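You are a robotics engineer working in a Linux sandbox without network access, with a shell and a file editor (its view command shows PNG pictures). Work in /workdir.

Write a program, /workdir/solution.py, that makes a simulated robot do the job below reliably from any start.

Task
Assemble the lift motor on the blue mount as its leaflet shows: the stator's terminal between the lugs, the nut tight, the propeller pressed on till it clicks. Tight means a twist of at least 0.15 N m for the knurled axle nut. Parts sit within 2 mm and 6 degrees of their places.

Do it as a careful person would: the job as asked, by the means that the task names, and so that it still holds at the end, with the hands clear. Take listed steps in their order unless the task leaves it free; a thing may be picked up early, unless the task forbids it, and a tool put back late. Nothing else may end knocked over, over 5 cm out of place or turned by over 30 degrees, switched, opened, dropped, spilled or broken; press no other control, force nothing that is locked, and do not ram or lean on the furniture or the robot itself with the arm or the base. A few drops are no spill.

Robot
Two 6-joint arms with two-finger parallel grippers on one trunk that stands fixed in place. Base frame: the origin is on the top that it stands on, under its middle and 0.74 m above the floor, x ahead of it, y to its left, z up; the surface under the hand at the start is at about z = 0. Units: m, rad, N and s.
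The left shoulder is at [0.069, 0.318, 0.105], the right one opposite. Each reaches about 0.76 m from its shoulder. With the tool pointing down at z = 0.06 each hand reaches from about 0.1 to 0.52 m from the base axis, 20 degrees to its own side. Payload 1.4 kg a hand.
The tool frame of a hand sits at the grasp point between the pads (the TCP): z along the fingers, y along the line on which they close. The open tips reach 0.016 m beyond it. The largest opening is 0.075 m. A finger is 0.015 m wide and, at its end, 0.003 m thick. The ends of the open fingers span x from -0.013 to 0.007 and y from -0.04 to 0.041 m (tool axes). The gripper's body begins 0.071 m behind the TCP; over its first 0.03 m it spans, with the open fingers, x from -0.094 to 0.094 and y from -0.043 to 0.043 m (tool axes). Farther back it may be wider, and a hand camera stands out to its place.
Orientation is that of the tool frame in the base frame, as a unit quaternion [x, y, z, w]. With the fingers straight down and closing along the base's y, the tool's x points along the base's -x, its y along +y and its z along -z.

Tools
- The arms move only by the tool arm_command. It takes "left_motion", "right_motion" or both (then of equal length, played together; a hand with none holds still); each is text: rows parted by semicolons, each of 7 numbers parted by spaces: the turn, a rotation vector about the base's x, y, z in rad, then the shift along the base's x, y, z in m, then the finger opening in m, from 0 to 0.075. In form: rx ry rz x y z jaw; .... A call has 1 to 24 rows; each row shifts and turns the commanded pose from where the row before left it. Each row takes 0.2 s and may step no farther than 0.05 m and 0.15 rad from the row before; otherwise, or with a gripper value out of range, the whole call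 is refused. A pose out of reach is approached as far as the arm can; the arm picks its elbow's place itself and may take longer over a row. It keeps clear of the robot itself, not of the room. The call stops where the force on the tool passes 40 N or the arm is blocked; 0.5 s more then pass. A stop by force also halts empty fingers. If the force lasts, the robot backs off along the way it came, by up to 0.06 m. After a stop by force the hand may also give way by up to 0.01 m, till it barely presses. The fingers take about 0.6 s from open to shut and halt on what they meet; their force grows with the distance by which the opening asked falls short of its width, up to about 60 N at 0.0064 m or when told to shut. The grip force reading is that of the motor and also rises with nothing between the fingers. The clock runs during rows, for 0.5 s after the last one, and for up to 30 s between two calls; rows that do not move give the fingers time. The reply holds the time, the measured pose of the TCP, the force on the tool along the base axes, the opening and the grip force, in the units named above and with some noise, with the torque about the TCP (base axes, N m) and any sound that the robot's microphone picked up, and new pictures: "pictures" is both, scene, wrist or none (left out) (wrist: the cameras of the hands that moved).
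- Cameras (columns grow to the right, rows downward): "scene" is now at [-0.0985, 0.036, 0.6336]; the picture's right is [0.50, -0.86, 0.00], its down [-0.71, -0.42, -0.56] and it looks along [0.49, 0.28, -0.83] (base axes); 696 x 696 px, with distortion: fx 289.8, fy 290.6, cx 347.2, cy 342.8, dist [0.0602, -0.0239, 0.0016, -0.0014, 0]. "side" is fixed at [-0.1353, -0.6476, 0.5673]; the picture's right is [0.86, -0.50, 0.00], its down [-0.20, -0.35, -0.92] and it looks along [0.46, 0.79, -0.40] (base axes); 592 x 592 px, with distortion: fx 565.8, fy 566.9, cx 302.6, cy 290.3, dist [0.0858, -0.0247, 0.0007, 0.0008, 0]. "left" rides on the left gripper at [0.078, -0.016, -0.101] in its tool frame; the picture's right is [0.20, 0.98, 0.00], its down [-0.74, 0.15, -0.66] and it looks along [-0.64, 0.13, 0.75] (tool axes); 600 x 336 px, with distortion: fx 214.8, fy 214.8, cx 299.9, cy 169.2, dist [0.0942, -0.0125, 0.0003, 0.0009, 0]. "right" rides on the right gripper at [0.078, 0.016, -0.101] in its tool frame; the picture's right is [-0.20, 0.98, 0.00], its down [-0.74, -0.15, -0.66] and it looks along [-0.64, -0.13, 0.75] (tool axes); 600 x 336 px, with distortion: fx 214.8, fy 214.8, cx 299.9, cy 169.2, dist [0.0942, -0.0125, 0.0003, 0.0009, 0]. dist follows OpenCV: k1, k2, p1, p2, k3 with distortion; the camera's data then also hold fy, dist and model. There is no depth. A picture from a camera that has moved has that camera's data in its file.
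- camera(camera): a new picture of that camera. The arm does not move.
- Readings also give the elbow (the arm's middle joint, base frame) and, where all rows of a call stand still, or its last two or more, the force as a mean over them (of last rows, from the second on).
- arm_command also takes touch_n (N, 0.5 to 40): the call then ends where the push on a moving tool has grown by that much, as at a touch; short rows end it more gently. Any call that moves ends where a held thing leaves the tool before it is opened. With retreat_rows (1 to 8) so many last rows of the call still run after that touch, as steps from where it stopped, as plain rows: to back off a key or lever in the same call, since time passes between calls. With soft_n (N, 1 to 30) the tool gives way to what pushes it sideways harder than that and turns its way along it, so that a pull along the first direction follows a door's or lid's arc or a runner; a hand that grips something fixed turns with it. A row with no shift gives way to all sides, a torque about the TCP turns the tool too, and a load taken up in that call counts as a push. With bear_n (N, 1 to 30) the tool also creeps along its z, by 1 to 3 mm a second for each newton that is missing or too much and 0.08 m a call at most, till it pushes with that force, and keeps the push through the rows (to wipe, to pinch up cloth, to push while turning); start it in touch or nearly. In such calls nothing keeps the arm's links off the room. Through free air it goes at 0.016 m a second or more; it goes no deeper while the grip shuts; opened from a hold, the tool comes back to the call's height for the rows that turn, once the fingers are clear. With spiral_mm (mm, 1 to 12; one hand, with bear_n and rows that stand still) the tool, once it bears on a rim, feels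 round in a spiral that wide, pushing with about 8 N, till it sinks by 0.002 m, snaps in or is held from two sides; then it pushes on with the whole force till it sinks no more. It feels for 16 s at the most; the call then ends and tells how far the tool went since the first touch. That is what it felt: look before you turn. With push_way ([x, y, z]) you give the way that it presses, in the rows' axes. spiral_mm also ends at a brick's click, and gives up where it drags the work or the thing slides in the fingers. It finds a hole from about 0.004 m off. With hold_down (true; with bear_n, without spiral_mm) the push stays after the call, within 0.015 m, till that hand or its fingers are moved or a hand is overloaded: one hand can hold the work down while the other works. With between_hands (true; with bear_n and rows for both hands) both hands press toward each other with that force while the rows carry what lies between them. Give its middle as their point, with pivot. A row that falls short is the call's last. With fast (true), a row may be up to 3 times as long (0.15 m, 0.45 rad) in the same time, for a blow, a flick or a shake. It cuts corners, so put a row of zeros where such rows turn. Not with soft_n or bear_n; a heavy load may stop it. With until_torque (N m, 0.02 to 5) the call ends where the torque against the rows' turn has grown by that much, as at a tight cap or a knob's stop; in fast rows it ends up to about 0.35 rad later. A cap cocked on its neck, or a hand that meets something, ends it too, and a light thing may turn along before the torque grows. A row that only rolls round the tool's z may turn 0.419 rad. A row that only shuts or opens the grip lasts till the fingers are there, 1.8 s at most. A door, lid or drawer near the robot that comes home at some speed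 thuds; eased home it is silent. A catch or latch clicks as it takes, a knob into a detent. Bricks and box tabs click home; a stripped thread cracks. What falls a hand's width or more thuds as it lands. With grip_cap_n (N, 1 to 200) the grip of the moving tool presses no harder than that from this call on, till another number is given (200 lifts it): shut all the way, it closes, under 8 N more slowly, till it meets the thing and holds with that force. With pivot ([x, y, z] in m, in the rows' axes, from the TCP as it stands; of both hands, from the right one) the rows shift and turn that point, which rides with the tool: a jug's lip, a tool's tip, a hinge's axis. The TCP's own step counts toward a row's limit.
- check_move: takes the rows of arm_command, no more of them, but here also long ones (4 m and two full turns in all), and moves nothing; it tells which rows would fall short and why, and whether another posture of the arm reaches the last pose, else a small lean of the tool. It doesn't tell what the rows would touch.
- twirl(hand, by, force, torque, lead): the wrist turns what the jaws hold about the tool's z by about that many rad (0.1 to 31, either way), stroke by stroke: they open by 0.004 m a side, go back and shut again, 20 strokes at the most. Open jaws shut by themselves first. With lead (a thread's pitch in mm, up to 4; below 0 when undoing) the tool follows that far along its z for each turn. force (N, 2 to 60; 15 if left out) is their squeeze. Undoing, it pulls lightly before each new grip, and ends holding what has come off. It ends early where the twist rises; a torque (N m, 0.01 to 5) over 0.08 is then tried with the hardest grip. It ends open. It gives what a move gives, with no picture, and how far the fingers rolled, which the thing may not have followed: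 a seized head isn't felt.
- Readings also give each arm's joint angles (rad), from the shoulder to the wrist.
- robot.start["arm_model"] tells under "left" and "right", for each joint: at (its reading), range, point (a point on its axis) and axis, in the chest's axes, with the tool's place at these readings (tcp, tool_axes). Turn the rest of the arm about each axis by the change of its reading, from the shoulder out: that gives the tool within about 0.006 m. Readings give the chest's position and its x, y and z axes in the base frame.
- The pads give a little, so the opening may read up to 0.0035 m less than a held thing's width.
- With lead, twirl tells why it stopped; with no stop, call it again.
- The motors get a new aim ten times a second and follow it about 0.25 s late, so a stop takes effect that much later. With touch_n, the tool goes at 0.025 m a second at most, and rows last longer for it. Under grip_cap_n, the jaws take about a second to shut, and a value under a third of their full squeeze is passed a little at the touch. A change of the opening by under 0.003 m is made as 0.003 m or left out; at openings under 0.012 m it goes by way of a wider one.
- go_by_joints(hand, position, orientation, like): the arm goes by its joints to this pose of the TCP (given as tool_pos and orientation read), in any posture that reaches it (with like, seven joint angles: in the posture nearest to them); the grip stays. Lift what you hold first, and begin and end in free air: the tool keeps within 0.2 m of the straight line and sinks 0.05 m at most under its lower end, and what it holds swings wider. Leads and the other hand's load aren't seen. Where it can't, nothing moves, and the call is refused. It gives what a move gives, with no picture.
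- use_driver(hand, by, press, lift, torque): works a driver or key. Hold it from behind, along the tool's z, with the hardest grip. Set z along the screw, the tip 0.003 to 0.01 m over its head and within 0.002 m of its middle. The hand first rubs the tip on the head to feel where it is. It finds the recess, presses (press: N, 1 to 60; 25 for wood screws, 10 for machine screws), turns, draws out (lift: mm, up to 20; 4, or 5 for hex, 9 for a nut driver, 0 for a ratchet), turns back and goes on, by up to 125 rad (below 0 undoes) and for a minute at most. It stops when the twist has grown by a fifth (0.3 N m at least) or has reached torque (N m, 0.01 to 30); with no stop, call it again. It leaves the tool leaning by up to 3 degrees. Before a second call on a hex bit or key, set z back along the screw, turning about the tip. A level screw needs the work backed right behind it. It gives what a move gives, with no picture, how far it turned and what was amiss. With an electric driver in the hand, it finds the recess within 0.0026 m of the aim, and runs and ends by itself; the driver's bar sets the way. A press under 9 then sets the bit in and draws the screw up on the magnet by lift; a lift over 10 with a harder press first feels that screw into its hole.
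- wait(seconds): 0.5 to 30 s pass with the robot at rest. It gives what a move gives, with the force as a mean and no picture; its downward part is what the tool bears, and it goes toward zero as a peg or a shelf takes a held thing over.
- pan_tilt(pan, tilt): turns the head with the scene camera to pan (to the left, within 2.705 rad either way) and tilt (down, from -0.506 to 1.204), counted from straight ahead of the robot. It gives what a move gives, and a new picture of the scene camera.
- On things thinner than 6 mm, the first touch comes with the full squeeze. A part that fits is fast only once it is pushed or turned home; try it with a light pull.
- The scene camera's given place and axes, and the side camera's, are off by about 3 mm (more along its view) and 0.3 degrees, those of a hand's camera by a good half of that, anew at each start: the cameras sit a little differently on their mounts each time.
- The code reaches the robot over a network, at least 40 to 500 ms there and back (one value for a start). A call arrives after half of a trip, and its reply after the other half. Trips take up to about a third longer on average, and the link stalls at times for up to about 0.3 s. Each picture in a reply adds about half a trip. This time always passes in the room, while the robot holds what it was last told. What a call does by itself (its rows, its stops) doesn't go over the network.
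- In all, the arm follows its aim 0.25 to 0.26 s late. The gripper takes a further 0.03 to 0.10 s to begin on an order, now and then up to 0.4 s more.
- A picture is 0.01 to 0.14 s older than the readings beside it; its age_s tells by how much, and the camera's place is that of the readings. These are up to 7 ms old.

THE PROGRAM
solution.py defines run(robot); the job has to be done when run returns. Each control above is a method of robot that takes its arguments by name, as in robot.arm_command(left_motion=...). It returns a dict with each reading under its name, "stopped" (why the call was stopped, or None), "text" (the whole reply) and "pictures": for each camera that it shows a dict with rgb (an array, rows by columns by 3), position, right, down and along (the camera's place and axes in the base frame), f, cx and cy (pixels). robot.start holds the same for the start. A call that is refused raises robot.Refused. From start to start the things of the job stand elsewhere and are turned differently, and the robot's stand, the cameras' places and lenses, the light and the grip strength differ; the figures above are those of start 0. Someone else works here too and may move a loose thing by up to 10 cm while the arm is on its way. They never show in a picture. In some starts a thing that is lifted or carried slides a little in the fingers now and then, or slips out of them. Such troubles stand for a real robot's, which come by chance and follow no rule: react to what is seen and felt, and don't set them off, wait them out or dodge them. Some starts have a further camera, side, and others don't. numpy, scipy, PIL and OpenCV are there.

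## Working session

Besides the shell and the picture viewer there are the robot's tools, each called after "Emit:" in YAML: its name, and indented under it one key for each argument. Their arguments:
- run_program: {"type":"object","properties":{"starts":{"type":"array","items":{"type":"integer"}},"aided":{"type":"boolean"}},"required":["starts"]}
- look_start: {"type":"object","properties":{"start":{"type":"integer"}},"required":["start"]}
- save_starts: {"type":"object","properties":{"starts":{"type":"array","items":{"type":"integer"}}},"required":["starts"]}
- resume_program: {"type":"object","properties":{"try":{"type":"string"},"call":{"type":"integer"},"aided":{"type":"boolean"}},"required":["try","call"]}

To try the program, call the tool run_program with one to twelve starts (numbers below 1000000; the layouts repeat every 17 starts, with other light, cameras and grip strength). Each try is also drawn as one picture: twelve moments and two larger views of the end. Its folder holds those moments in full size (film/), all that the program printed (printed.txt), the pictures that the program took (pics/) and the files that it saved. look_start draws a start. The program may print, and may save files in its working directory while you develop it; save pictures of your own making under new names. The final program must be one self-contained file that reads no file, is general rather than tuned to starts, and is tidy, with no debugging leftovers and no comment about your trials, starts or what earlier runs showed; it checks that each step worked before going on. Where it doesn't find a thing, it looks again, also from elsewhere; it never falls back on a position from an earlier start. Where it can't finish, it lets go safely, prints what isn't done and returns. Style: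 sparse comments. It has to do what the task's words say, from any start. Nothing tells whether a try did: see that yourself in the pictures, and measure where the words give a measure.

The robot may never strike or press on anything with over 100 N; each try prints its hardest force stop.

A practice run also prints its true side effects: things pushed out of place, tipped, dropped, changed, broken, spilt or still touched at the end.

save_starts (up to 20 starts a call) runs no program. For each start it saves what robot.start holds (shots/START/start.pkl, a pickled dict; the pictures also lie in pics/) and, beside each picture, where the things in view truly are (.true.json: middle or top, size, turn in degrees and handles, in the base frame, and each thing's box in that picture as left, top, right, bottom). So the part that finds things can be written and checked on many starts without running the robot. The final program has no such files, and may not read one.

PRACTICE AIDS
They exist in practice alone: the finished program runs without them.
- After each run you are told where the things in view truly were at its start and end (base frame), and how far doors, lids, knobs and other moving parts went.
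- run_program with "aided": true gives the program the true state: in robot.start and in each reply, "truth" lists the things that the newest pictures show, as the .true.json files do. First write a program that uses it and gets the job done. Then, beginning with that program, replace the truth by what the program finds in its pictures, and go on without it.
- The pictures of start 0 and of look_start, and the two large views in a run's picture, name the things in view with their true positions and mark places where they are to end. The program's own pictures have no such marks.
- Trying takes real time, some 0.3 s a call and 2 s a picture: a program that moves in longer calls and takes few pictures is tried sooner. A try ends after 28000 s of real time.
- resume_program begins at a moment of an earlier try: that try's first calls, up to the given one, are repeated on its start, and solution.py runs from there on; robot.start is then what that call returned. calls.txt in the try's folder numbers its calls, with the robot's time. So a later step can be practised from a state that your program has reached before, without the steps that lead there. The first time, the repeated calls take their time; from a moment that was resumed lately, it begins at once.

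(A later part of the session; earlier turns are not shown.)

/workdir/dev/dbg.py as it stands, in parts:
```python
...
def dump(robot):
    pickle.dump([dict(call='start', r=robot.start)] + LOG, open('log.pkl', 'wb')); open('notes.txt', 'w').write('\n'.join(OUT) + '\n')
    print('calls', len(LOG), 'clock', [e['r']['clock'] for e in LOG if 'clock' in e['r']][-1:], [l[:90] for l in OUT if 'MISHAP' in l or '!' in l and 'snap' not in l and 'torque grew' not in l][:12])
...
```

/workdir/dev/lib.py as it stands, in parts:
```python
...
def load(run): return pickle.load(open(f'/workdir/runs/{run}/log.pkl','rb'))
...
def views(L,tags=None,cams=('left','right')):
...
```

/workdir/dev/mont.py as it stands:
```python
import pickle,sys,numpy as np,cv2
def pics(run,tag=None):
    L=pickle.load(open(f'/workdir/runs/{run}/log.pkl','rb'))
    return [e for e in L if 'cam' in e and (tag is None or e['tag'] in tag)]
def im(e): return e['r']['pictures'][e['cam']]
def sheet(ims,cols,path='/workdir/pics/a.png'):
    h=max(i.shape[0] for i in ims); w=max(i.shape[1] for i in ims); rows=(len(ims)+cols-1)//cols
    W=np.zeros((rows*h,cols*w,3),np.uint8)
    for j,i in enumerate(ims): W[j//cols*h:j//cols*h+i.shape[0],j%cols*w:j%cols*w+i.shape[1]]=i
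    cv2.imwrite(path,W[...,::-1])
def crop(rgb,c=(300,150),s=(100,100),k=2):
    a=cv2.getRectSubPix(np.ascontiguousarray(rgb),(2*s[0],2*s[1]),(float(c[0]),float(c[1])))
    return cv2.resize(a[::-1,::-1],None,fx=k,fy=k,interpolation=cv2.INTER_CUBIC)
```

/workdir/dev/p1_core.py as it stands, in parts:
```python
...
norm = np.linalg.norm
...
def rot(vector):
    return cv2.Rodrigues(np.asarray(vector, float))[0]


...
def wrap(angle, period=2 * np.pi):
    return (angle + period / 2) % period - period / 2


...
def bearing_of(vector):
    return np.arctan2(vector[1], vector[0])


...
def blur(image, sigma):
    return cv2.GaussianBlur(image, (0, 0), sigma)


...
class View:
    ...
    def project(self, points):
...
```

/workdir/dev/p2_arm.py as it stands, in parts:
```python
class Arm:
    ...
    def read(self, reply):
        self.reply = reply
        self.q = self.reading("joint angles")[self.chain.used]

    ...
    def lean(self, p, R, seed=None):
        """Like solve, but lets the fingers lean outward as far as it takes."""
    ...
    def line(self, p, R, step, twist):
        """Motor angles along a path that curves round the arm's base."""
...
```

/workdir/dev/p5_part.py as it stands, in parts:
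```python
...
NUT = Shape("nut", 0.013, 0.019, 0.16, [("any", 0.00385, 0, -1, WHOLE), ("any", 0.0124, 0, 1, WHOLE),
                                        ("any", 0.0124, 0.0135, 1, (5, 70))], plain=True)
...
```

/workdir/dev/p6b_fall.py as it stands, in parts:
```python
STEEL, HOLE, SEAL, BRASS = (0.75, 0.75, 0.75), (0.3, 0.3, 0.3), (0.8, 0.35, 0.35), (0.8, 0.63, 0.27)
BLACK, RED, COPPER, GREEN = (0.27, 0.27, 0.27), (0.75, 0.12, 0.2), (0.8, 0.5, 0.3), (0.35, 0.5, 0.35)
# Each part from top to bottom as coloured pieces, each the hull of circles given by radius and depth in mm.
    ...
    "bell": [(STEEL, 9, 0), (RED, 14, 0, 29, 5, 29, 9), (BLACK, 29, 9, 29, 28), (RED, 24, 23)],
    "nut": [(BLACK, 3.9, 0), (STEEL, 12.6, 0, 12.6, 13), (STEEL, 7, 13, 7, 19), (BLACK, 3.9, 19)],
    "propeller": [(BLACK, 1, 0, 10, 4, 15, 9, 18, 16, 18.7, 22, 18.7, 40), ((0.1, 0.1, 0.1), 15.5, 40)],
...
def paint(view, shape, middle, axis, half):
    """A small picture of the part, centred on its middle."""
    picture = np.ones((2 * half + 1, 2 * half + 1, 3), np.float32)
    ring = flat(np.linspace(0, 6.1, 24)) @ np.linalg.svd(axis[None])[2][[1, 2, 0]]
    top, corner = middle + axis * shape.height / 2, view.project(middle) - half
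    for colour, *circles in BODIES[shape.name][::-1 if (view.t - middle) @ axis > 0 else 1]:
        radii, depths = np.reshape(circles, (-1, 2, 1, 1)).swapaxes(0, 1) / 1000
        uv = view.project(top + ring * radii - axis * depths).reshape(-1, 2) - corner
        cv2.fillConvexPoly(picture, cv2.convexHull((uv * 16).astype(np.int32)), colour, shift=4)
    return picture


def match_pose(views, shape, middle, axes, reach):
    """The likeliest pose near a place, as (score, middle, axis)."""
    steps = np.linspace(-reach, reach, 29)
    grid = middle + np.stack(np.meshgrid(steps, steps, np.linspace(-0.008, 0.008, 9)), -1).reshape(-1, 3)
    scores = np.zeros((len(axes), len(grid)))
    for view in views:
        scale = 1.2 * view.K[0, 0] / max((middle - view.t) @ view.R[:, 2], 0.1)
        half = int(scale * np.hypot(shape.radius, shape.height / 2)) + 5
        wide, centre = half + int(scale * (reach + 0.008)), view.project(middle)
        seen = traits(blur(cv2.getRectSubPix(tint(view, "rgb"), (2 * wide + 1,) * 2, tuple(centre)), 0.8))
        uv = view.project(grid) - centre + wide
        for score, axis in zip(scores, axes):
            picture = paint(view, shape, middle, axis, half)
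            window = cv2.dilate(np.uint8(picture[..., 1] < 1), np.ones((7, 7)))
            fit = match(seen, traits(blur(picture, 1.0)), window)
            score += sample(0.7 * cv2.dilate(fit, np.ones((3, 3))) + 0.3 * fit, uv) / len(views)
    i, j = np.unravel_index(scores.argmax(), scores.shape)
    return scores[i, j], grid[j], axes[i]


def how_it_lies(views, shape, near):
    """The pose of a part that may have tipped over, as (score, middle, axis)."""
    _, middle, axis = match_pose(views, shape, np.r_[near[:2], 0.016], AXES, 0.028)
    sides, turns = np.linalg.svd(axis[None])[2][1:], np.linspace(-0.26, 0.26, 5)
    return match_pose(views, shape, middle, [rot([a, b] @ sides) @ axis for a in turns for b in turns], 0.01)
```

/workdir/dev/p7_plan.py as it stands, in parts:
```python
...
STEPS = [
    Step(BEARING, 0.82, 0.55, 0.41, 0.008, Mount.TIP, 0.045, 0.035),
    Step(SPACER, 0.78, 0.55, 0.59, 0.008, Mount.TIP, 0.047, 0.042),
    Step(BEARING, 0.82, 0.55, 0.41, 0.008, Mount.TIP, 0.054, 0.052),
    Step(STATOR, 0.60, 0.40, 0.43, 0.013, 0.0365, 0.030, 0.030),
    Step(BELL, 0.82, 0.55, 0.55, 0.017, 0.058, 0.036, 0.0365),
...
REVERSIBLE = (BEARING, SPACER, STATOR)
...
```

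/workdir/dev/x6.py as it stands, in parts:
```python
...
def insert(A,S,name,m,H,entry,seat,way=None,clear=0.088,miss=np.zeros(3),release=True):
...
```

```bash
cd /workdir; for s in 51 52; do echo "=== $s"; grep -E " (==|lies|overturn|reach|carried|down|MISHAP|grip) |  ! " runs/025_start$s/notes.txt | cut -c1-190; done
```

```text
=== 51
10 == bearing 0
21 grip 0.021
30 == bearing 0
38 lies 0.781 [312.0 160.0 10.0] 172.552 180.000 T(310 165 z8-15 t180 y148.0)
46 lies 0.687 [311.7 161.9 10.0] 15.058 -6.566 T(310 165 z8-15 t180 y148.0)
52 lies 0.762 [311.7 159.9 10.0] 172.552 180.000 T(310 165 z8-15 t180 y148.0)
60 lies 0.732 [212.0 176.0 18.0] 10.534 -45.000 T(211 180 z18-25 t0 y98.0)
68 grip 0.020
81 == spacer 0
90 grip 0.013
99 == spacer 0
108 lies 0.721 [226.0 76.0 16.0] 90.000 100.000 T(224 80 z5-24 t90 y13.0)
109 overturn left 2.728 0.066 -0.463 0.550 -> 0.497 [87.3 519.1 16.4] 1.287 -0.660
113 reach [-2.1 4.1 6.3] T(224 80 z5-24 t90 y13.0) [226.0 76.0 16.0]
115 grip 0.012
121 carried 0.012 T(86 522 z24-40 t21 y-92.0)
122 down [1.5 -1.1 7.8] [-2.3 -1.9 12.9]
132 lies 0.749 [94.6 517.3 4.0] 180.000 0.000 T(90 518 z0-10 t0 y-90.0)
142 grip 0.013
154 == bell 0
167 MISHAP it isn't where it was
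167 == bell 1
179 grip 0.056
182 MISHAP the left arm can't reach [0.202 0.334 0.056]
185 == bell 0
195 grip 0.057
203 == nut 0
227 grip 0.025
235 == nut 0
243 lies 0.628 [458.6 84.7 10.0] 180.000 0.000 T(456 90 z0-19 t180 y-40.0)
244 overturn left 11.441 0.012 0.200 0.660 -> 0.499 [87.3 575.1 18.4] 1.290 -0.660
248 reach [-3.6 3.5 9.0] T(456 90 z0-19 t180 y-40.0) [458.6 84.7 10.0]
250 grip 0.023
256 carried 0.023 T(84 577 z17-55 t105 y100.0)
257 down [4.2 -2.6 10.2] [-2.7 0.0 8.1]
267 lies 0.281 [91.5 580.4 20.0] 90.000 65.103 T(89 574 z-5-29 t90 y70.0)
274 lies 0.284 [422.7 93.9 6.0] 134.081 127.267 T(89 574 z-5-29 t90 y70.0)
283 lies 0.174 [236.1 319.3 26.0] 116.685 161.947 T(89 574 z-5-29 t90 y70.0)
   ! 284 arm_command ["left hand out of reach, approached as far as the arm can: row 4 (row 4: the arm would meet the robot's body; short by 0.003 m and 0.035 rad)"]
284 MISHAP something held up the left arm
284 == nut 1
293 lies 0.289 [180.6 516.0 8.0] 116.211 52.745 T(89 574 z-5-29 t90 y70.0)
299 lies 0.281 [89.6 580.0 22.0] 82.573 67.491 T(89 574 z-5-29 t90 y70.0)
305 lies 0.277 [90.7 581.1 20.0] 90.000 72.552 T(89 574 z-5-29 t90 y70.0)
331 lies 0.479 [119.3 500.6 4.0] 124.111 18.191 T(89 574 z-5-29 t90 y70.0)
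337 lies 0.456 [118.0 501.7 6.0] 125.267 36.485 T(89 574 z-5-29 t90 y70.0)
338 overturn left 16.418 5.890 -0.654 0.000 -> 1.370 [97.5 104.3 16.6] 1.322 0.660
342 reach [-2.3 -1.4 8.9] T(89 574 z-5-29 t90 y70.0) [118.0 501.7 6.0]
344 grip 0.012
344 MISHAP the fingers didn't close on it
344 == nut 2
355 lies 0.274 [184.0 512.9 4.0] 122.834 17.608 T(89 574 z-5-29 t90 y70.0)
361 lies 0.286 [89.3 583.0 16.0] 90.000 74.897 T(89 574 z-5-29 t90 y70.0)
374 lies 0.279 [89.4 578.0 26.0] 75.146 67.620 T(89 574 z-5-29 t90 y70.0)
382 lies 0.289 [94.0 571.4 14.0] 82.552 -20.000 T(89 574 z-5-29 t90 y70.0)
401 lies 0.225 [289.4 -131.3 14.0] 110.554 -35.701 T(89 574 z-5-29 t90 y70.0)
401 MISHAP it isn't in sight
401 == nut 3
411 lies 0.288 [186.0 535.0 10.0] 112.071 -61.607 T(89 574 z-5-29 t90 y70.0)
417 lies 0.311 [90.1 579.1 24.0] 104.725 -115.237 T(89 574 z-5-29 t90 y70.0)
430 lies 0.280 [94.0 570.0 18.0] 104.854 -107.620 T(89 574 z-5-29 t90 y70.0)
438 lies 0.378 [108.7 568.7 8.0] 154.699 0.000 T(89 574 z-5-29 t90 y70.0)
449 MISHAP it isn't in sight
450 == propeller 0
468 grip 0.037
   ! 472 arm_command ['heard: thud']
474 == propeller 0
482 lies 0.748 [320.7 603.4 20.0] 180.000 0.000 T(314 608 z-3-38 t180 y106.0)
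483 overturn left 12.017 0.289 0.971 0.880 -> 2.118 [124.9 49.9 24.4] 1.289 -0.660
487 reach [2.0 -0.8 2.9] T(318 616 z-33-72 t161 y84.0) [320.7 603.4 20.0]
489 grip 0.037
495 carried 0.037 T(104 62 z-26-106 t114 y-49.0)
496 down [-12.2 7.2 15.6] [3.9 -0.1 11.1]
506 lies 0.576 [94.7 58.8 18.0] 82.636 54.980 T(85 61 z-31-69 t133 y-8.0)
512 lies 0.701 [86.0 56.2 18.0] 137.308 157.984 T(85 61 z-31-69 t133 y-8.0)
513 overturn left 15.646 1.475 1.080 0.000 -> 3.752 [87.3 639.0 30.4] 1.292 -0.660
517 reach [-2.4 3.5 27.0] T(86 63 z-10-47 t133 y-17.0) [86.0 56.2 18.0]
519 grip 0.032
519 MISHAP the fingers didn't close on it
519 == propeller 1
530 lies 0.715 [85.3 56.0 18.0] 139.802 180.000 T(84 60 z-32-69 t132 y-26.0)
531 overturn left 18.909 0.695 1.468 -0.660 -> 3.574 [87.3 639.0 30.4] 1.292 -0.660
535 reach [-4.2 1.7 25.4] T(74 57 z-11-49 t158 y-16.0) [85.3 56.0 18.0]
537 grip 0.036
543 carried 0.036 T(87 640 z-3-61 t166 y141.0)
544 down [8.6 -3.2 19.3] [-2.0 -0.8 9.9]
554 lies 0.773 [103.4 632.9 24.0] 163.345 -26.565 T(98 635 z-17-56 t161 y143.0)
555 overturn left 9.968 0.637 1.176 0.880 -> 1.463 [290.0 531.9 24.4] -1.591 -0.660
559 reach [-0.4 0.9 5.3] T(98 636 z-17-55 t160 y141.0) [103.4 632.9 24.0]
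561 grip 0.036
567 carried 0.036 T(271 552 z0-104 t73 y175.0)
568 down [1.7 9.8 6.2] [-0.5 -1.0 4.4]
578 lies 0.546 [255.6 569.2 20.0] 123.711 -27.055 T(244 575 z-3-38 t180 y-72.0)
584 lies 0.149 [144.0 125.4 20.0] 123.526 -171.155 T(244 575 z-3-38 t180 y-72.0)
590 lies 0.077 [98.9 30.2 30.0] 97.448 80.000 T(244 575 z-3-38 t180 y-72.0)
599 lies 0.194 [213.6 -33.1 32.0] 165.791 -75.941 T(244 575 z-3-38 t180 y-72.0)
605 lies 0.195 [214.4 -33.3 32.0] 165.103 -90.000 T(244 575 z-3-38 t180 y-72.0)
619 lies 0.754 [249.0 573.0 18.0] 180.000 0.000 T(244 575 z-3-38 t180 y-72.0)
620 overturn left 12.407 0.652 0.954 0.880 -> 2.145 [128.9 50.0 24.4] 1.289 -0.660
624 reach [0.3 -1.3 0.6] T(244 593 z-32-69 t132 y-85.0) [249.0 573.0 18.0]
626 grip 0.036
631 carried 0.036 T(114 53 z-17-69 t142 y164.0)
632 down [-11.1 -1.0 20.5] [3.3 0.6 11.2]
642 lies 0.716 [99.5 47.5 18.0] 143.353 -170.455 T(98 52 z-32-69 t132 y163.0)
648 lies 0.712 [98.0 47.5 20.0] 123.759 180.000 T(98 52 z-32-69 t132 y163.0)
649 overturn left 19.081 0.935 1.421 -0.550 -> 6.506 [272.7 471.2 30.0] 1.288 -0.770
654 reach [-9.6 2.3 24.5] T(85 48 z-7-46 t173 y163.0) [98.0 47.5 20.0]
656 grip 0.037
661 carried 0.037 T(269 471 z0-64 t162 y-90.0)
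662 down [3.7 -8.0 15.6] [-1.4 2.3 9.1]
672 lies 0.745 [276.5 451.9 18.0] 160.858 -56.191 T(272 456 z-33-72 t162 y-89.0)
673 overturn left 13.989 0.394 1.045 0.330 -> 2.456 [128.9 50.0 24.4] 1.289 -0.660
677 reach [-2.3 -2.5 10.7] T(278 459 z-15-53 t160 y-85.0) [276.5 451.9 18.0]
679 grip 0.036
684 carried 0.036 T(107 51 z-17-77 t105 y-144.0)
685 down [-7.3 -5.9 19.4] [2.8 2.5 11.4]
695 lies 0.570 [98.0 44.1 22.0] 21.106 86.113 T(94 47 z-23-60 t107 y163.0)
701 lies 0.717 [94.0 42.0 18.0] 108.697 -172.134 T(94 47 z-23-60 t107 y163.0)
702 overturn left 18.240 0.838 1.577 -0.550 -> 7.339 [135.5 624.2 30.0] -1.290 -0.770
707 reach [-9.5 -2.6 27.1] T(79 39 z-10-47 t112 y-169.0) [94.0 42.0 18.0]
709 grip 0.000
709 MISHAP the fingers didn't close on it
709 == propeller 2
721 lies 0.711 [84.1 37.0 20.0] 109.320 -170.048 T(84 40 z-23-60 t107 y170.0)
722 overturn left 18.291 0.874 -1.489 0.660 -> 6.630 [270.1 470.9 28.6] -1.317 0.770
726 reach [-4.7 -0.8 4.7] T(87 41 z-18-56 t98 y155.0) [84.1 37.0 20.0]
728 grip 0.035
733 carried 0.035 T(260 482 z24-90 t90 y-124.0)
734 down [-0.3 0.2 -1.2] [-0.2 1.7 6.7]
744 lies 0.733 [261.3 476.9 20.0] 90.000 -32.552 T(259 481 z-9-47 t90 y-123.0)
745 overturn left 7.056 1.524 1.853 0.440 -> 3.367 [127.5 58.0 30.0] 1.287 -0.770
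745 MISHAP the left arm can't reach [0.274 0.469 0.124]
745 == propeller 3
754 lies 0.745 [262.7 476.7 20.0] 90.000 -32.552 T(259 481 z-9-47 t90 y-123.0)
755 overturn left 6.784 1.456 1.856 0.440 -> 3.163 [129.5 50.0 30.0] 1.287 -0.770
755 MISHAP the left arm can't reach [0.275 0.469 0.124]
=== 52
19 == bearing 0
30 grip 0.021
39 == bearing 0
47 lies 0.421 [333.4 -55.3 16.0] 82.573 92.509 T(339 -54 z-1-23 t90 y177.0)
48 overturn right 3.946 0.239 0.884 0.550 -> 0.764 [189.7 13.8 16.4] 1.292 -0.660
51 reach [0.9 -1.1 -0.5] T(339 -54 z-1-23 t90 y177.0) [333.4 -55.3 16.0]
53 grip 0.020
58 carried 0.020 T(198 10 z23-39 t21 y-118.0)
59 down [1.5 -2.6 6.6] [-1.5 1.1 7.8]
71 lies 0.697 [197.2 14.9 2.0] 7.448 0.000 T(200 7 z0-7 t0 y-116.0)
82 grip 0.020
95 == spacer 0
104 grip 0.012
113 == spacer 0
121 lies 0.600 [247.3 -86.7 12.0] 90.000 152.552 T(252 -87 z5-25 t90 y61.0)
122 overturn right 3.918 1.095 1.812 -0.550 -> 0.659 [85.6 -102.5 15.1] -1.322 0.660
126 reach [7.2 -0.6 11.4] T(250 -90 z5-24 t90 y61.0) [247.3 -86.7 12.0]
128 grip 0.012
133 carried 0.012 T(101 -101 z41-56 t164 y164.0)
   ! 134 arm_command ["right hand out of reach, approached as far as the arm can: row 2 (row 2: the arm would meet the robot's body; short by 0.006 m and 0.0 rad)"]
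134 down [0.1 -0.6 32.9] [0.3 0.2 1.4]
144 lies 0.130 [47.6 -120.5 32.0] 82.636 65.020 T(23 -114 z-3-16 t90 y94.0)
152 lies 0.447 [198.7 13.9 2.0] 164.599 -34.333 T(23 -114 z-3-16 t90 y94.0)
159 lies 0.297 [213.5 -131.0 8.0] 90.000 -14.897 T(23 -114 z-3-16 t90 y94.0)
184 lies 0.476 [448.0 -398.0 22.0] 108.697 -172.134 T(23 -114 z-3-16 t90 y94.0)
190 lies 0.507 [550.9 -441.4 6.0] 104.423 91.993 T(23 -114 z-3-16 t90 y94.0)
196 lies 0.468 [533.3 -287.3 6.0] 104.423 -88.007 T(23 -114 z-3-16 t90 y94.0)
196 MISHAP it isn't in sight
196 == spacer 1
205 lies 0.452 [197.3 14.4 2.0] 172.552 -90.000 T(23 -114 z-3-16 t90 y94.0)
213 lies 0.494 [248.7 -66.0 10.0] 33.232 180.000 T(23 -114 z-3-16 t90 y94.0)
219 lies 0.114 [49.6 -120.5 32.0] 97.589 121.179 T(23 -114 z-3-16 t90 y94.0)
   ! 230 arm_command ["right hand out of reach, approached as far as the arm can: row 16 (row 16: the arm would meet the robot's body; short by 0.013 m and 0.122 rad)"]
230 MISHAP something held up the right arm
230 == spacer 2
239 lies 0.443 [196.7 14.4 2.0] 180.000 0.000 T(23 -114 z-3-16 t90 y94.0)
   ! 242 arm_command ["right hand out of reach, approached as far as the arm can: row 16 (row 16: the arm would meet the robot's body; short by 0.011 m and 0.105 rad)"]
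247 lies 0.240 [83.1 -386.7 0.0] 157.464 -27.862 T(23 -114 z-3-16 t90 y94.0)
254 lies 0.125 [47.6 -116.5 26.0] 97.427 87.491 T(23 -114 z-3-16 t90 y94.0)
268 lies 0.488 [248.0 -66.0 12.0] 32.478 -141.751 T(23 -114 z-3-16 t90 y94.0)
276 lies 0.298 [289.4 -100.0 8.0] 97.427 147.491 T(23 -114 z-3-16 t90 y94.0)
282 lies 0.303 [270.7 -163.9 14.0] 97.589 -58.821 T(23 -114 z-3-16 t90 y94.0)
299 lies 0.502 [458.7 -442.7 2.0] 90.391 92.532 T(23 -114 z-3-16 t90 y94.0)
305 lies 0.503 [550.9 -440.1 4.0] 97.438 89.615 T(23 -114 z-3-16 t90 y94.0)
311 lies 0.494 [528.4 -286.6 6.0] 106.776 -84.654 T(23 -114 z-3-16 t90 y94.0)
311 MISHAP it isn't in sight
311 == spacer 3
320 lies 0.454 [199.6 13.9 2.0] 163.345 -26.565 T(23 -114 z-3-16 t90 y94.0)
327 lies 0.491 [248.7 -64.6 10.0] 36.023 -130.127 T(23 -114 z-3-16 t90 y94.0)
333 lies 0.166 [47.6 -120.5 32.0] 96.147 -66.097 T(23 -114 z-3-16 t90 y94.0)
359 lies 0.505 [459.6 -442.7 0.0] 90.000 100.000 T(23 -114 z-3-16 t90 y94.0)
365 lies 0.510 [552.4 -440.3 0.0] 162.147 180.000 T(23 -114 z-3-16 t90 y94.0)
371 lies 0.476 [531.9 -287.3 6.0] 113.835 -87.119 T(23 -114 z-3-16 t90 y94.0)
371 MISHAP it isn't in sight
372 == bell 0
381 grip 0.056
389 == bell 0
397 lies 0.796 [474.7 -74.7 12.0] 0.000 0.000 T(478 -79 z0-28 t0 y-139.0)
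407 grip 0.057
416 == nut 0
426 MISHAP it isn't where it was
426 == nut 1
443 grip 0.025
451 == nut 0
459 lies 0.481 [343.3 -131.4 18.0] 90.000 180.000 T(349 -133 z3-37 t90 y-93.0)
460 overturn right 3.491 0.486 -0.537 0.660 -> 1.500 [122.9 8.2 17.9] -1.291 -0.660
464 reach [-0.5 0.6 1.1] T(349 -133 z3-37 t90 y-93.0) [343.3 -131.4 18.0]
466 grip 0.023
471 carried 0.023 T(128 10 z23-50 t15 y-18.0)
472 down [-2.9 1.5 5.9] [1.2 -0.6 5.5]
483 lies 0.642 [125.6 14.8 10.0] 25.783 90.000 T(126 10 z0-19 t0 y-19.0)
484 overturn left 1.114 0.015 -0.226 -0.220 -> 0.499 [303.9 417.8 17.9] -1.290 -0.660
488 reach [-0.9 2.9 4.5] T(126 10 z0-19 t0 y-19.0) [125.6 14.8 10.0]
490 grip 0.023
495 carried 0.023 T(305 419 z21-52 t22 y24.0)
496 down [-4.3 -0.2 5.8] [2.3 -2.4 7.5]
506 lies 0.678 [291.9 419.8 6.0] 7.448 0.000 T(299 424 z0-19 t0 y21.0)
522 grip 0.025
531 == propeller 0
541 grip 0.037
   ! 545 arm_command ['heard: thud']
547 == propeller 0
555 lies 0.682 [332.0 218.0 14.0] 7.448 180.000 T(338 215 z0-40 t0 y53.0)
567 grip 0.037
```

```bash
cd /workdir/dev; cat > /tmp/g1.py <<'E'
import sys; sys.path.insert(0,'/workdir/dev')
from lib import *
# usage: run name size calls...
run,name,h=sys.argv[1],sys.argv[2],int(sys.argv[3]); calls=[int(x) for x in sys.argv[4:]]
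L=load(run); arms,V=views(L); ims=[]
for c in calls:
    for v in [v for v in V if v.i<=abs(c)][-3 if c>0 else -1:]:
        T=[t for t in v.e['r'].get('truth',[]) if name in t['name']]
        ims.append(np.ascontiguousarray(crop(v.rgb,v.project(np.array(T[0]['centre'])) if T else (300,150),(h,h),120//h)))
sheet(ims,6)
E
python /tmp/g1.py 025_start51 "axle nut" 30 267 299 382 243; cp ../pics/a.png ../pics/b.png;  python /tmp/g1.py 025_start51 spinner 60 512 -487 -495 -517 -535 -543 -559 -567 -707 -726
```

```text
(no output)
```

View /workdir/pics/b.png

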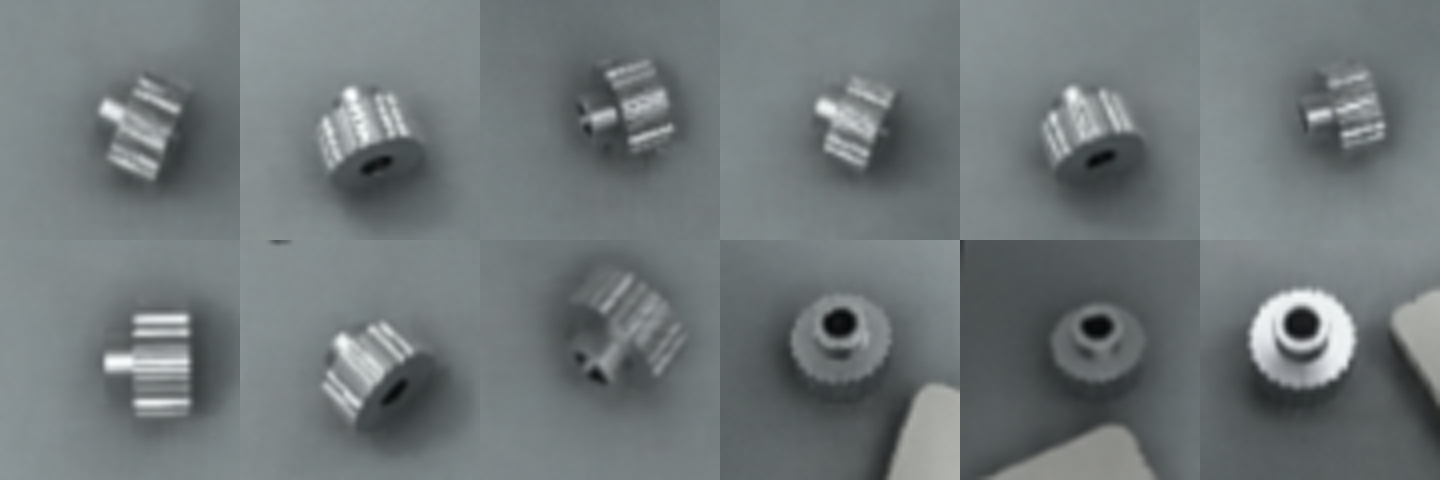

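View /workdir/pics/a.png

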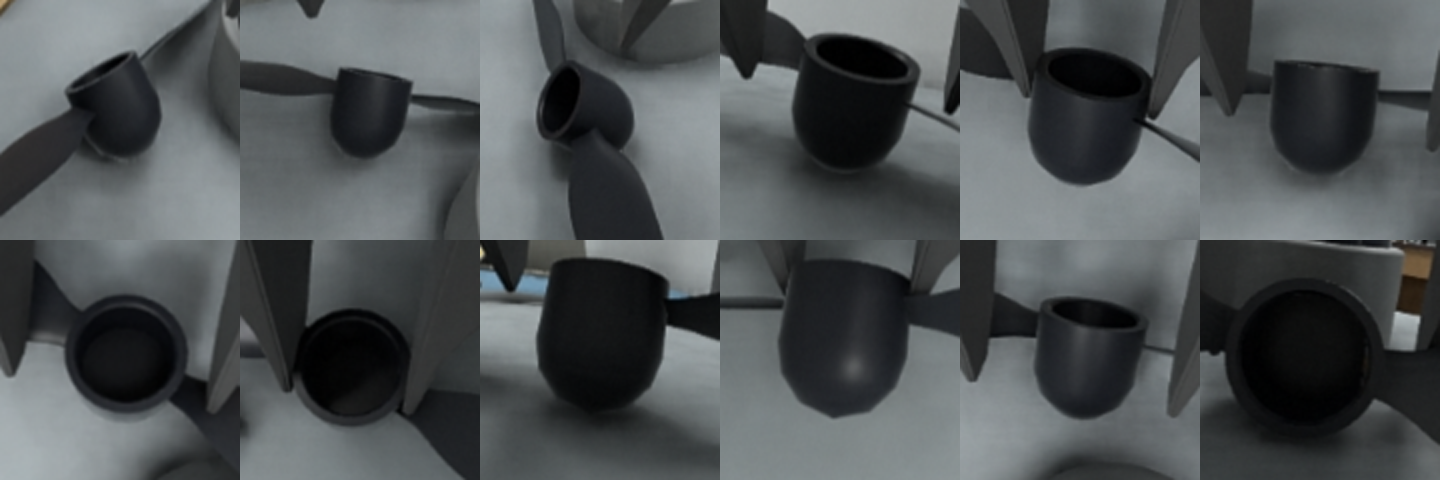

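```bash
cd /workdir/dev; cat > collect.py <<'E'
# collect 3-view sets behind "lies" notes into /tmp/lies.pkl
import sys; sys.path.insert(0,'/workdir/dev')
from lib import *
import glob,os,re
NAMES={'bearing': 'ball', 'bell': 'rotor bell', 'spacer': 'brass', 'nut': 'axle nut', 'propeller': 'spinner','stator':'stator'}
if os.path.exists('/tmp/lies.pkl'): C=pickle.load(open('/tmp/lies.pkl','rb'))
else:
    C=[dict(run=k['run'],i=k['i'],name=k['name'],views=k['views'],near=k['c'],truth=k['truth']) for k in pickle.load(open('/tmp/fallen.pkl','rb'))]
for d in sorted(glob.glob('/workdir/runs/%s*'%sys.argv[1])):
    run=d.split('/')[-1]
    if any(k['run']==run for k in C): continue
    L=load(run); arms,V=views(L); seen=[]
    for l in open(d+'/notes.txt'):
        if ' lies ' not in l: continue
        i=int(l.split()[0]); m=np.array(re.search(r'\[(.*?)\]',l).group(1).split(),float)/1000
        vs=[v for v in V if v.i<=i][-3:]; name=vs[0].tag.split(':')[0]
        T=[t for v in vs for t in v.e['r'].get('truth',[]) if NAMES[name] in t['name'] and norm((t['centre']-m)[:2])<0.025]
        if not T and any(n==name and norm(m-o)<.02 for n,o in seen): continue
        seen.append((name,m))
        C.append(dict(run=run,i=i,name=name,views=vs,near=m,truth=T[0] if T else None))
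    for v in V: v.e=v.A=None
for k in C:
    for v in k['views']: v.cache={}; v.hidden=v.hidden.astype(np.uint8)
pickle.dump(C,open('/tmp/lies.pkl','wb')); print(len(C))
E
cat > lies.py <<'E'
import sys; sys.path.insert(0,'/workdir/dev')
from lib import *
C=pickle.load(open('/tmp/lies.pkl','rb')); SH={s.shape.name:s.shape for s in STEPS}
for name in sys.argv[1:]:
    good=[];bad=[]
    for k in C:
        if k['name']!=name: continue
        s,m,a=how_it_lies(k['views'],SH[name],k['near']); t=k['truth']; tilt=np.degrees(np.arccos(np.clip(a[2],-1,1)))
        for v in k['views']: v.cache={}
        if t is None: bad.append('%.2f'%s); continue
        tt=t['tilt']; rev=SH[name] in REVERSIBLE
        err=abs(wrap(tilt-tt,180)) if rev else abs(tilt-tt)
        if rev: err=min(err,abs(wrap(tilt+tt,180)))
        az=wrap(np.degrees(bearing_of(a))-t['yaw']-90,180 if rev else 360) if tt==90 else 0
        good.append('%s@%d:%.2f/t%d%s'%(k['run'][1:3]+k['run'][-2:],k['i'],s,tt,'(e%d a%d)'%(err,az) if err>12 or abs(az)>12 else ''))
    print(name,' '.join(good)); print('   false',' '.join(bad),flush=True)
E
python - <<'E'
def sub(f,a,b,n=1):
    s=open(f).read(); assert s.count(a)>=1,(f,a); assert n==0 or s.count(a)==n,(f,a,s.count(a)); open(f,'w').write(s.replace(a,b))
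F='p6b_fall.py'
sub(F,'''colour, shift=4)
    return picture''','''colour, shift=4)
    for way in ring[::2] if shape is NUT else []:
        if way @ (view.t - middle) > 0.02:
            ridge = view.project(top + way * 0.012 - np.outer([0.001, 0.011], axis)) - corner
            cv2.line(picture, *ridge.round().astype(int).tolist(), (0.95, 0.95, 0.95))
    return picture''')
sub(F,'(STEEL, 12.6, 0, 12.6, 13), (STEEL, 7, 13, 7, 19)','(STEEL, 12.6, 0, 12.6, 12), (STEEL, 6.3, 12, 6.3, 19)')
sub(F,'''    scores = np.zeros((len(axes), len(grid)))
''','''    # A part is likelier to stand or lie than to lean.
    scores = np.outer([-0.02 * np.sqrt(abs(axis[2]) * norm(axis[:2]) * 2) for axis in axes], np.ones(len(grid)))
''')
sub(F,'''[rot([a, b] @ sides) @ axis for a in turns for b in turns], 0.01)''','''AXES[:1] + [rot([a, b] @ sides) @ axis for a in turns for b in turns], 0.01)''')
E
python collect.py 025; python lies.py nut spacer bearing propeller
```

```text
72
nut 2435@235:0.52/t90 2551@243:0.63/t180 2551@267:0.29/t90(e0 a-94) 2551@299:0.30/t90(e7 a-87) 2551@305:0.29/t90(e7 a-85) 2551@361:0.30/t90(e7 a-85) 2551@374:0.33/t90(e14 a-87) 2551@382:0.32/t90(e0 a-180) 2551@417:0.30/t90(e7 a-87) 2551@430:0.34/t90(e0 a172) 2551@438:0.39/t90(e0 a-180) 2552@459:0.50/t90(e0 a-177) 2552@483:0.64/t0(e25 a0) 2552@506:0.67/t0
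   false 0.33 0.17 0.30 0.48 0.24
spacer 2437@77:0.74/t90 2439@70:0.71/t90 2551@108:0.72/t90 2551@132:0.75/t0 2552@121:0.60/t90 2552@254:0.64/t90
   false 0.57 0.44 0.30 0.49 0.50 0.48 0.47 0.17 0.30 0.71 0.50
bearing 2434@27:0.45/t90 2436@80:0.55/t90 2551@38:0.77/t180 2551@46:0.70/t180 2551@52:0.76/t180 2551@60:0.73/t0 2552@47:0.43/t90 2552@71:0.69/t0
   false 
propeller 2435@289:0.69/t107 2436@294:0.71/t107 2439@282:0.74/t90 2443@290:0.76/t90 2447@242:0.73/t180 2450@226:0.75/t90 2551@482:0.76/t180 2551@506:0.71/t133 2551@512:0.68/t133 2551@530:0.72/t132 2551@554:0.74/t161 2551@578:0.69/t180 2551@619:0.76/t180 2551@642:0.70/t132 2551@648:0.69/t132 2551@672:0.73/t162 2551@695:0.70/t107 2551@701:0.71/t107 2551@721:0.70/t107 2551@744:0.73/t90 2551@754:0.75/t90 2552@555:0.67/t0
   false 0.18 0.12 0.18
```

```bash
cd /workdir/dev; cat > /tmp/g2.py <<'E'
import sys; sys.path.insert(0,'/workdir/dev')
from lib import *
C=pickle.load(open('/tmp/lies.pkl','rb')); SH={s.shape.name:s.shape for s in STEPS}; ims=[]
name=sys.argv[1]; want=[int(x) for x in sys.argv[2:]]
for k in C:
    if k['name']!=name or k['i'] not in want: continue
    sh=SH[name]; s,m,a=how_it_lies(k['views'],sh,k['near']); print(k['i'],s,m,a,k['truth'] and k['truth']['yaw'])
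    for v in k['views']:
        h=40 if name in('propeller','bell') else 24
        I=crop(v.rgb,v.project(m),(h,h),120//h).copy(); P=blur(paint(v,sh,m,a,h),1.)[:-1,:-1]
        ims+= [I,cv2.resize((P[::-1,::-1]*150).astype(np.uint8),I.shape[:2],interpolation=cv2.INTER_NEAREST)]
sheet(ims,6)
E
python /tmp/g2.py nut 267 382 459 483 331
```

```text
267 0.2909690847076636 [0.092 0.581 0.018] [0.421 0.907 0.   ] 70.0
331 0.4840092062950134 [0.111 0.498 0.   ] [0. 0. 1.] None
382 0.3192821887902463 [0.094 0.571 0.014] [ 0.94  -0.342  0.   ] 70.0
459 0.4997998548320973 [ 0.343 -0.131  0.018] [-1.  0.  0.] -93.0
483 0.6438043241565377 [0.126 0.015 0.01 ] [0.    0.435 0.9  ] -19.0
```

View /workdir/pics/a.png

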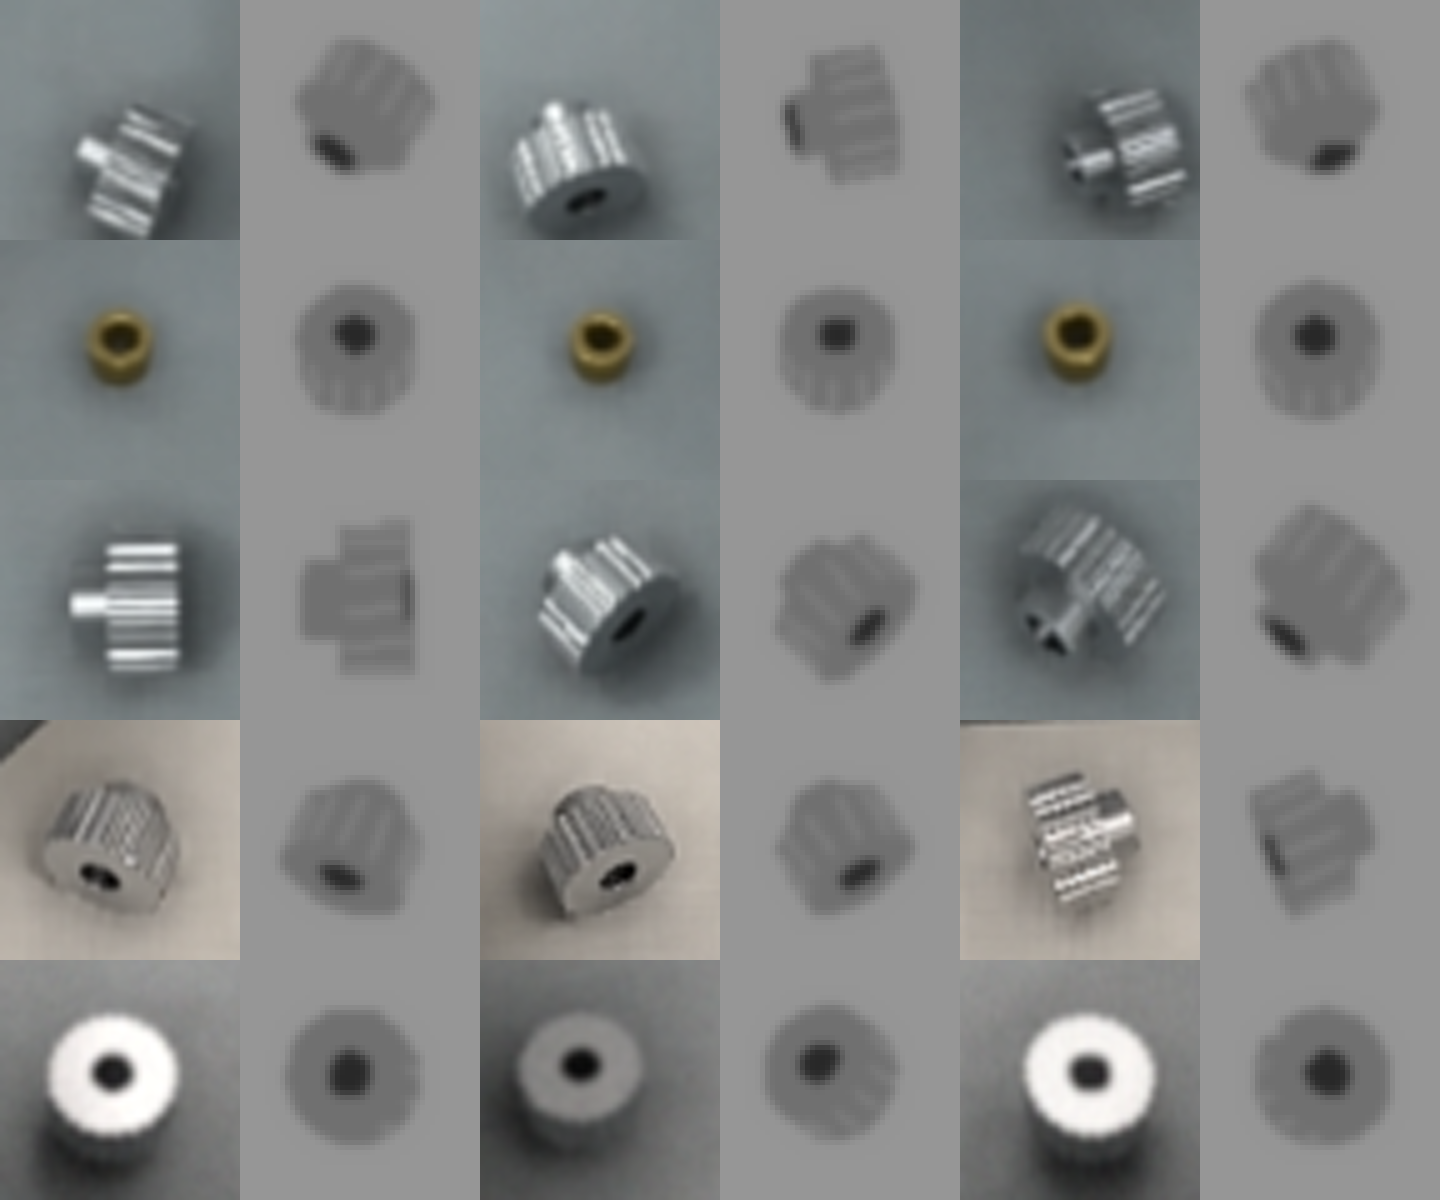

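```bash
cd /workdir/dev; python - <<'E'
def sub(f,a,b,n=1):
    s=open(f).read(); assert s.count(a)>=1,(f,a); assert n==0 or s.count(a)==n,(f,a,s.count(a)); open(f,'w').write(s.replace(a,b))
F='p6b_fall.py'
sub(F,'(0.95, 0.95, 0.95))','(1.8, 1.8, 1.8))')
sub(F,'[(BLACK, 3.9, 0), (STEEL, 12.6, 0, 12.6, 12), (STEEL, 6.3, 12, 6.3, 19), (BLACK, 3.9, 19)]','[(BLACK, 3.9, 0), (DULL, 12.6, 0), (STEEL, 12.6, 0, 12.6, 12), (DULL, 12.6, 12), (STEEL, 6.3, 12, 6.3, 19),\n            (BLACK, 3.9, 19)]')
sub(F,'BLACK, RED, COPPER, GREEN =','DULL = (0.55, 0.55, 0.55)\nBLACK, RED, COPPER, GREEN =')
E
sed -i 's/180 if rev else 360/180/' lies.py; python lies.py nut; python /tmp/g2.py nut 267 299 382 459 235 | cut -c1-100
```

```text
nut 2435@235:0.32/t90 2551@243:0.50/t180 2551@267:0.33/t90 2551@299:0.33/t90 2551@305:0.34/t90 2551@361:0.35/t90 2551@374:0.32/t90 2551@382:0.33/t90 2551@417:0.34/t90 2551@430:0.36/t90 2551@438:0.41/t90 2552@459:0.38/t90 2552@483:0.60/t0(e23 a0) 2552@506:0.47/t0(e148 a0)
   false 0.23 0.12 0.22 0.39 0.15
235 0.32360143191906743 [ 0.371 -0.199  0.014] [0.843 0.538 0.   ] -61.0
267 0.33001113660852555 [0.093 0.573 0.012] [ 0.94  -0.342  0.   ] 70.0
299 0.3289330748474636 [0.091 0.572 0.012] [ 0.976 -0.217  0.   ] 70.0
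382 0.3343803433350766 [0.094 0.572 0.014] [ 0.94  -0.342  0.   ] 70.0
459 0.3763631505541051 [ 0.343 -0.131  0.018] [-1.  0.  0.] -93.0
```

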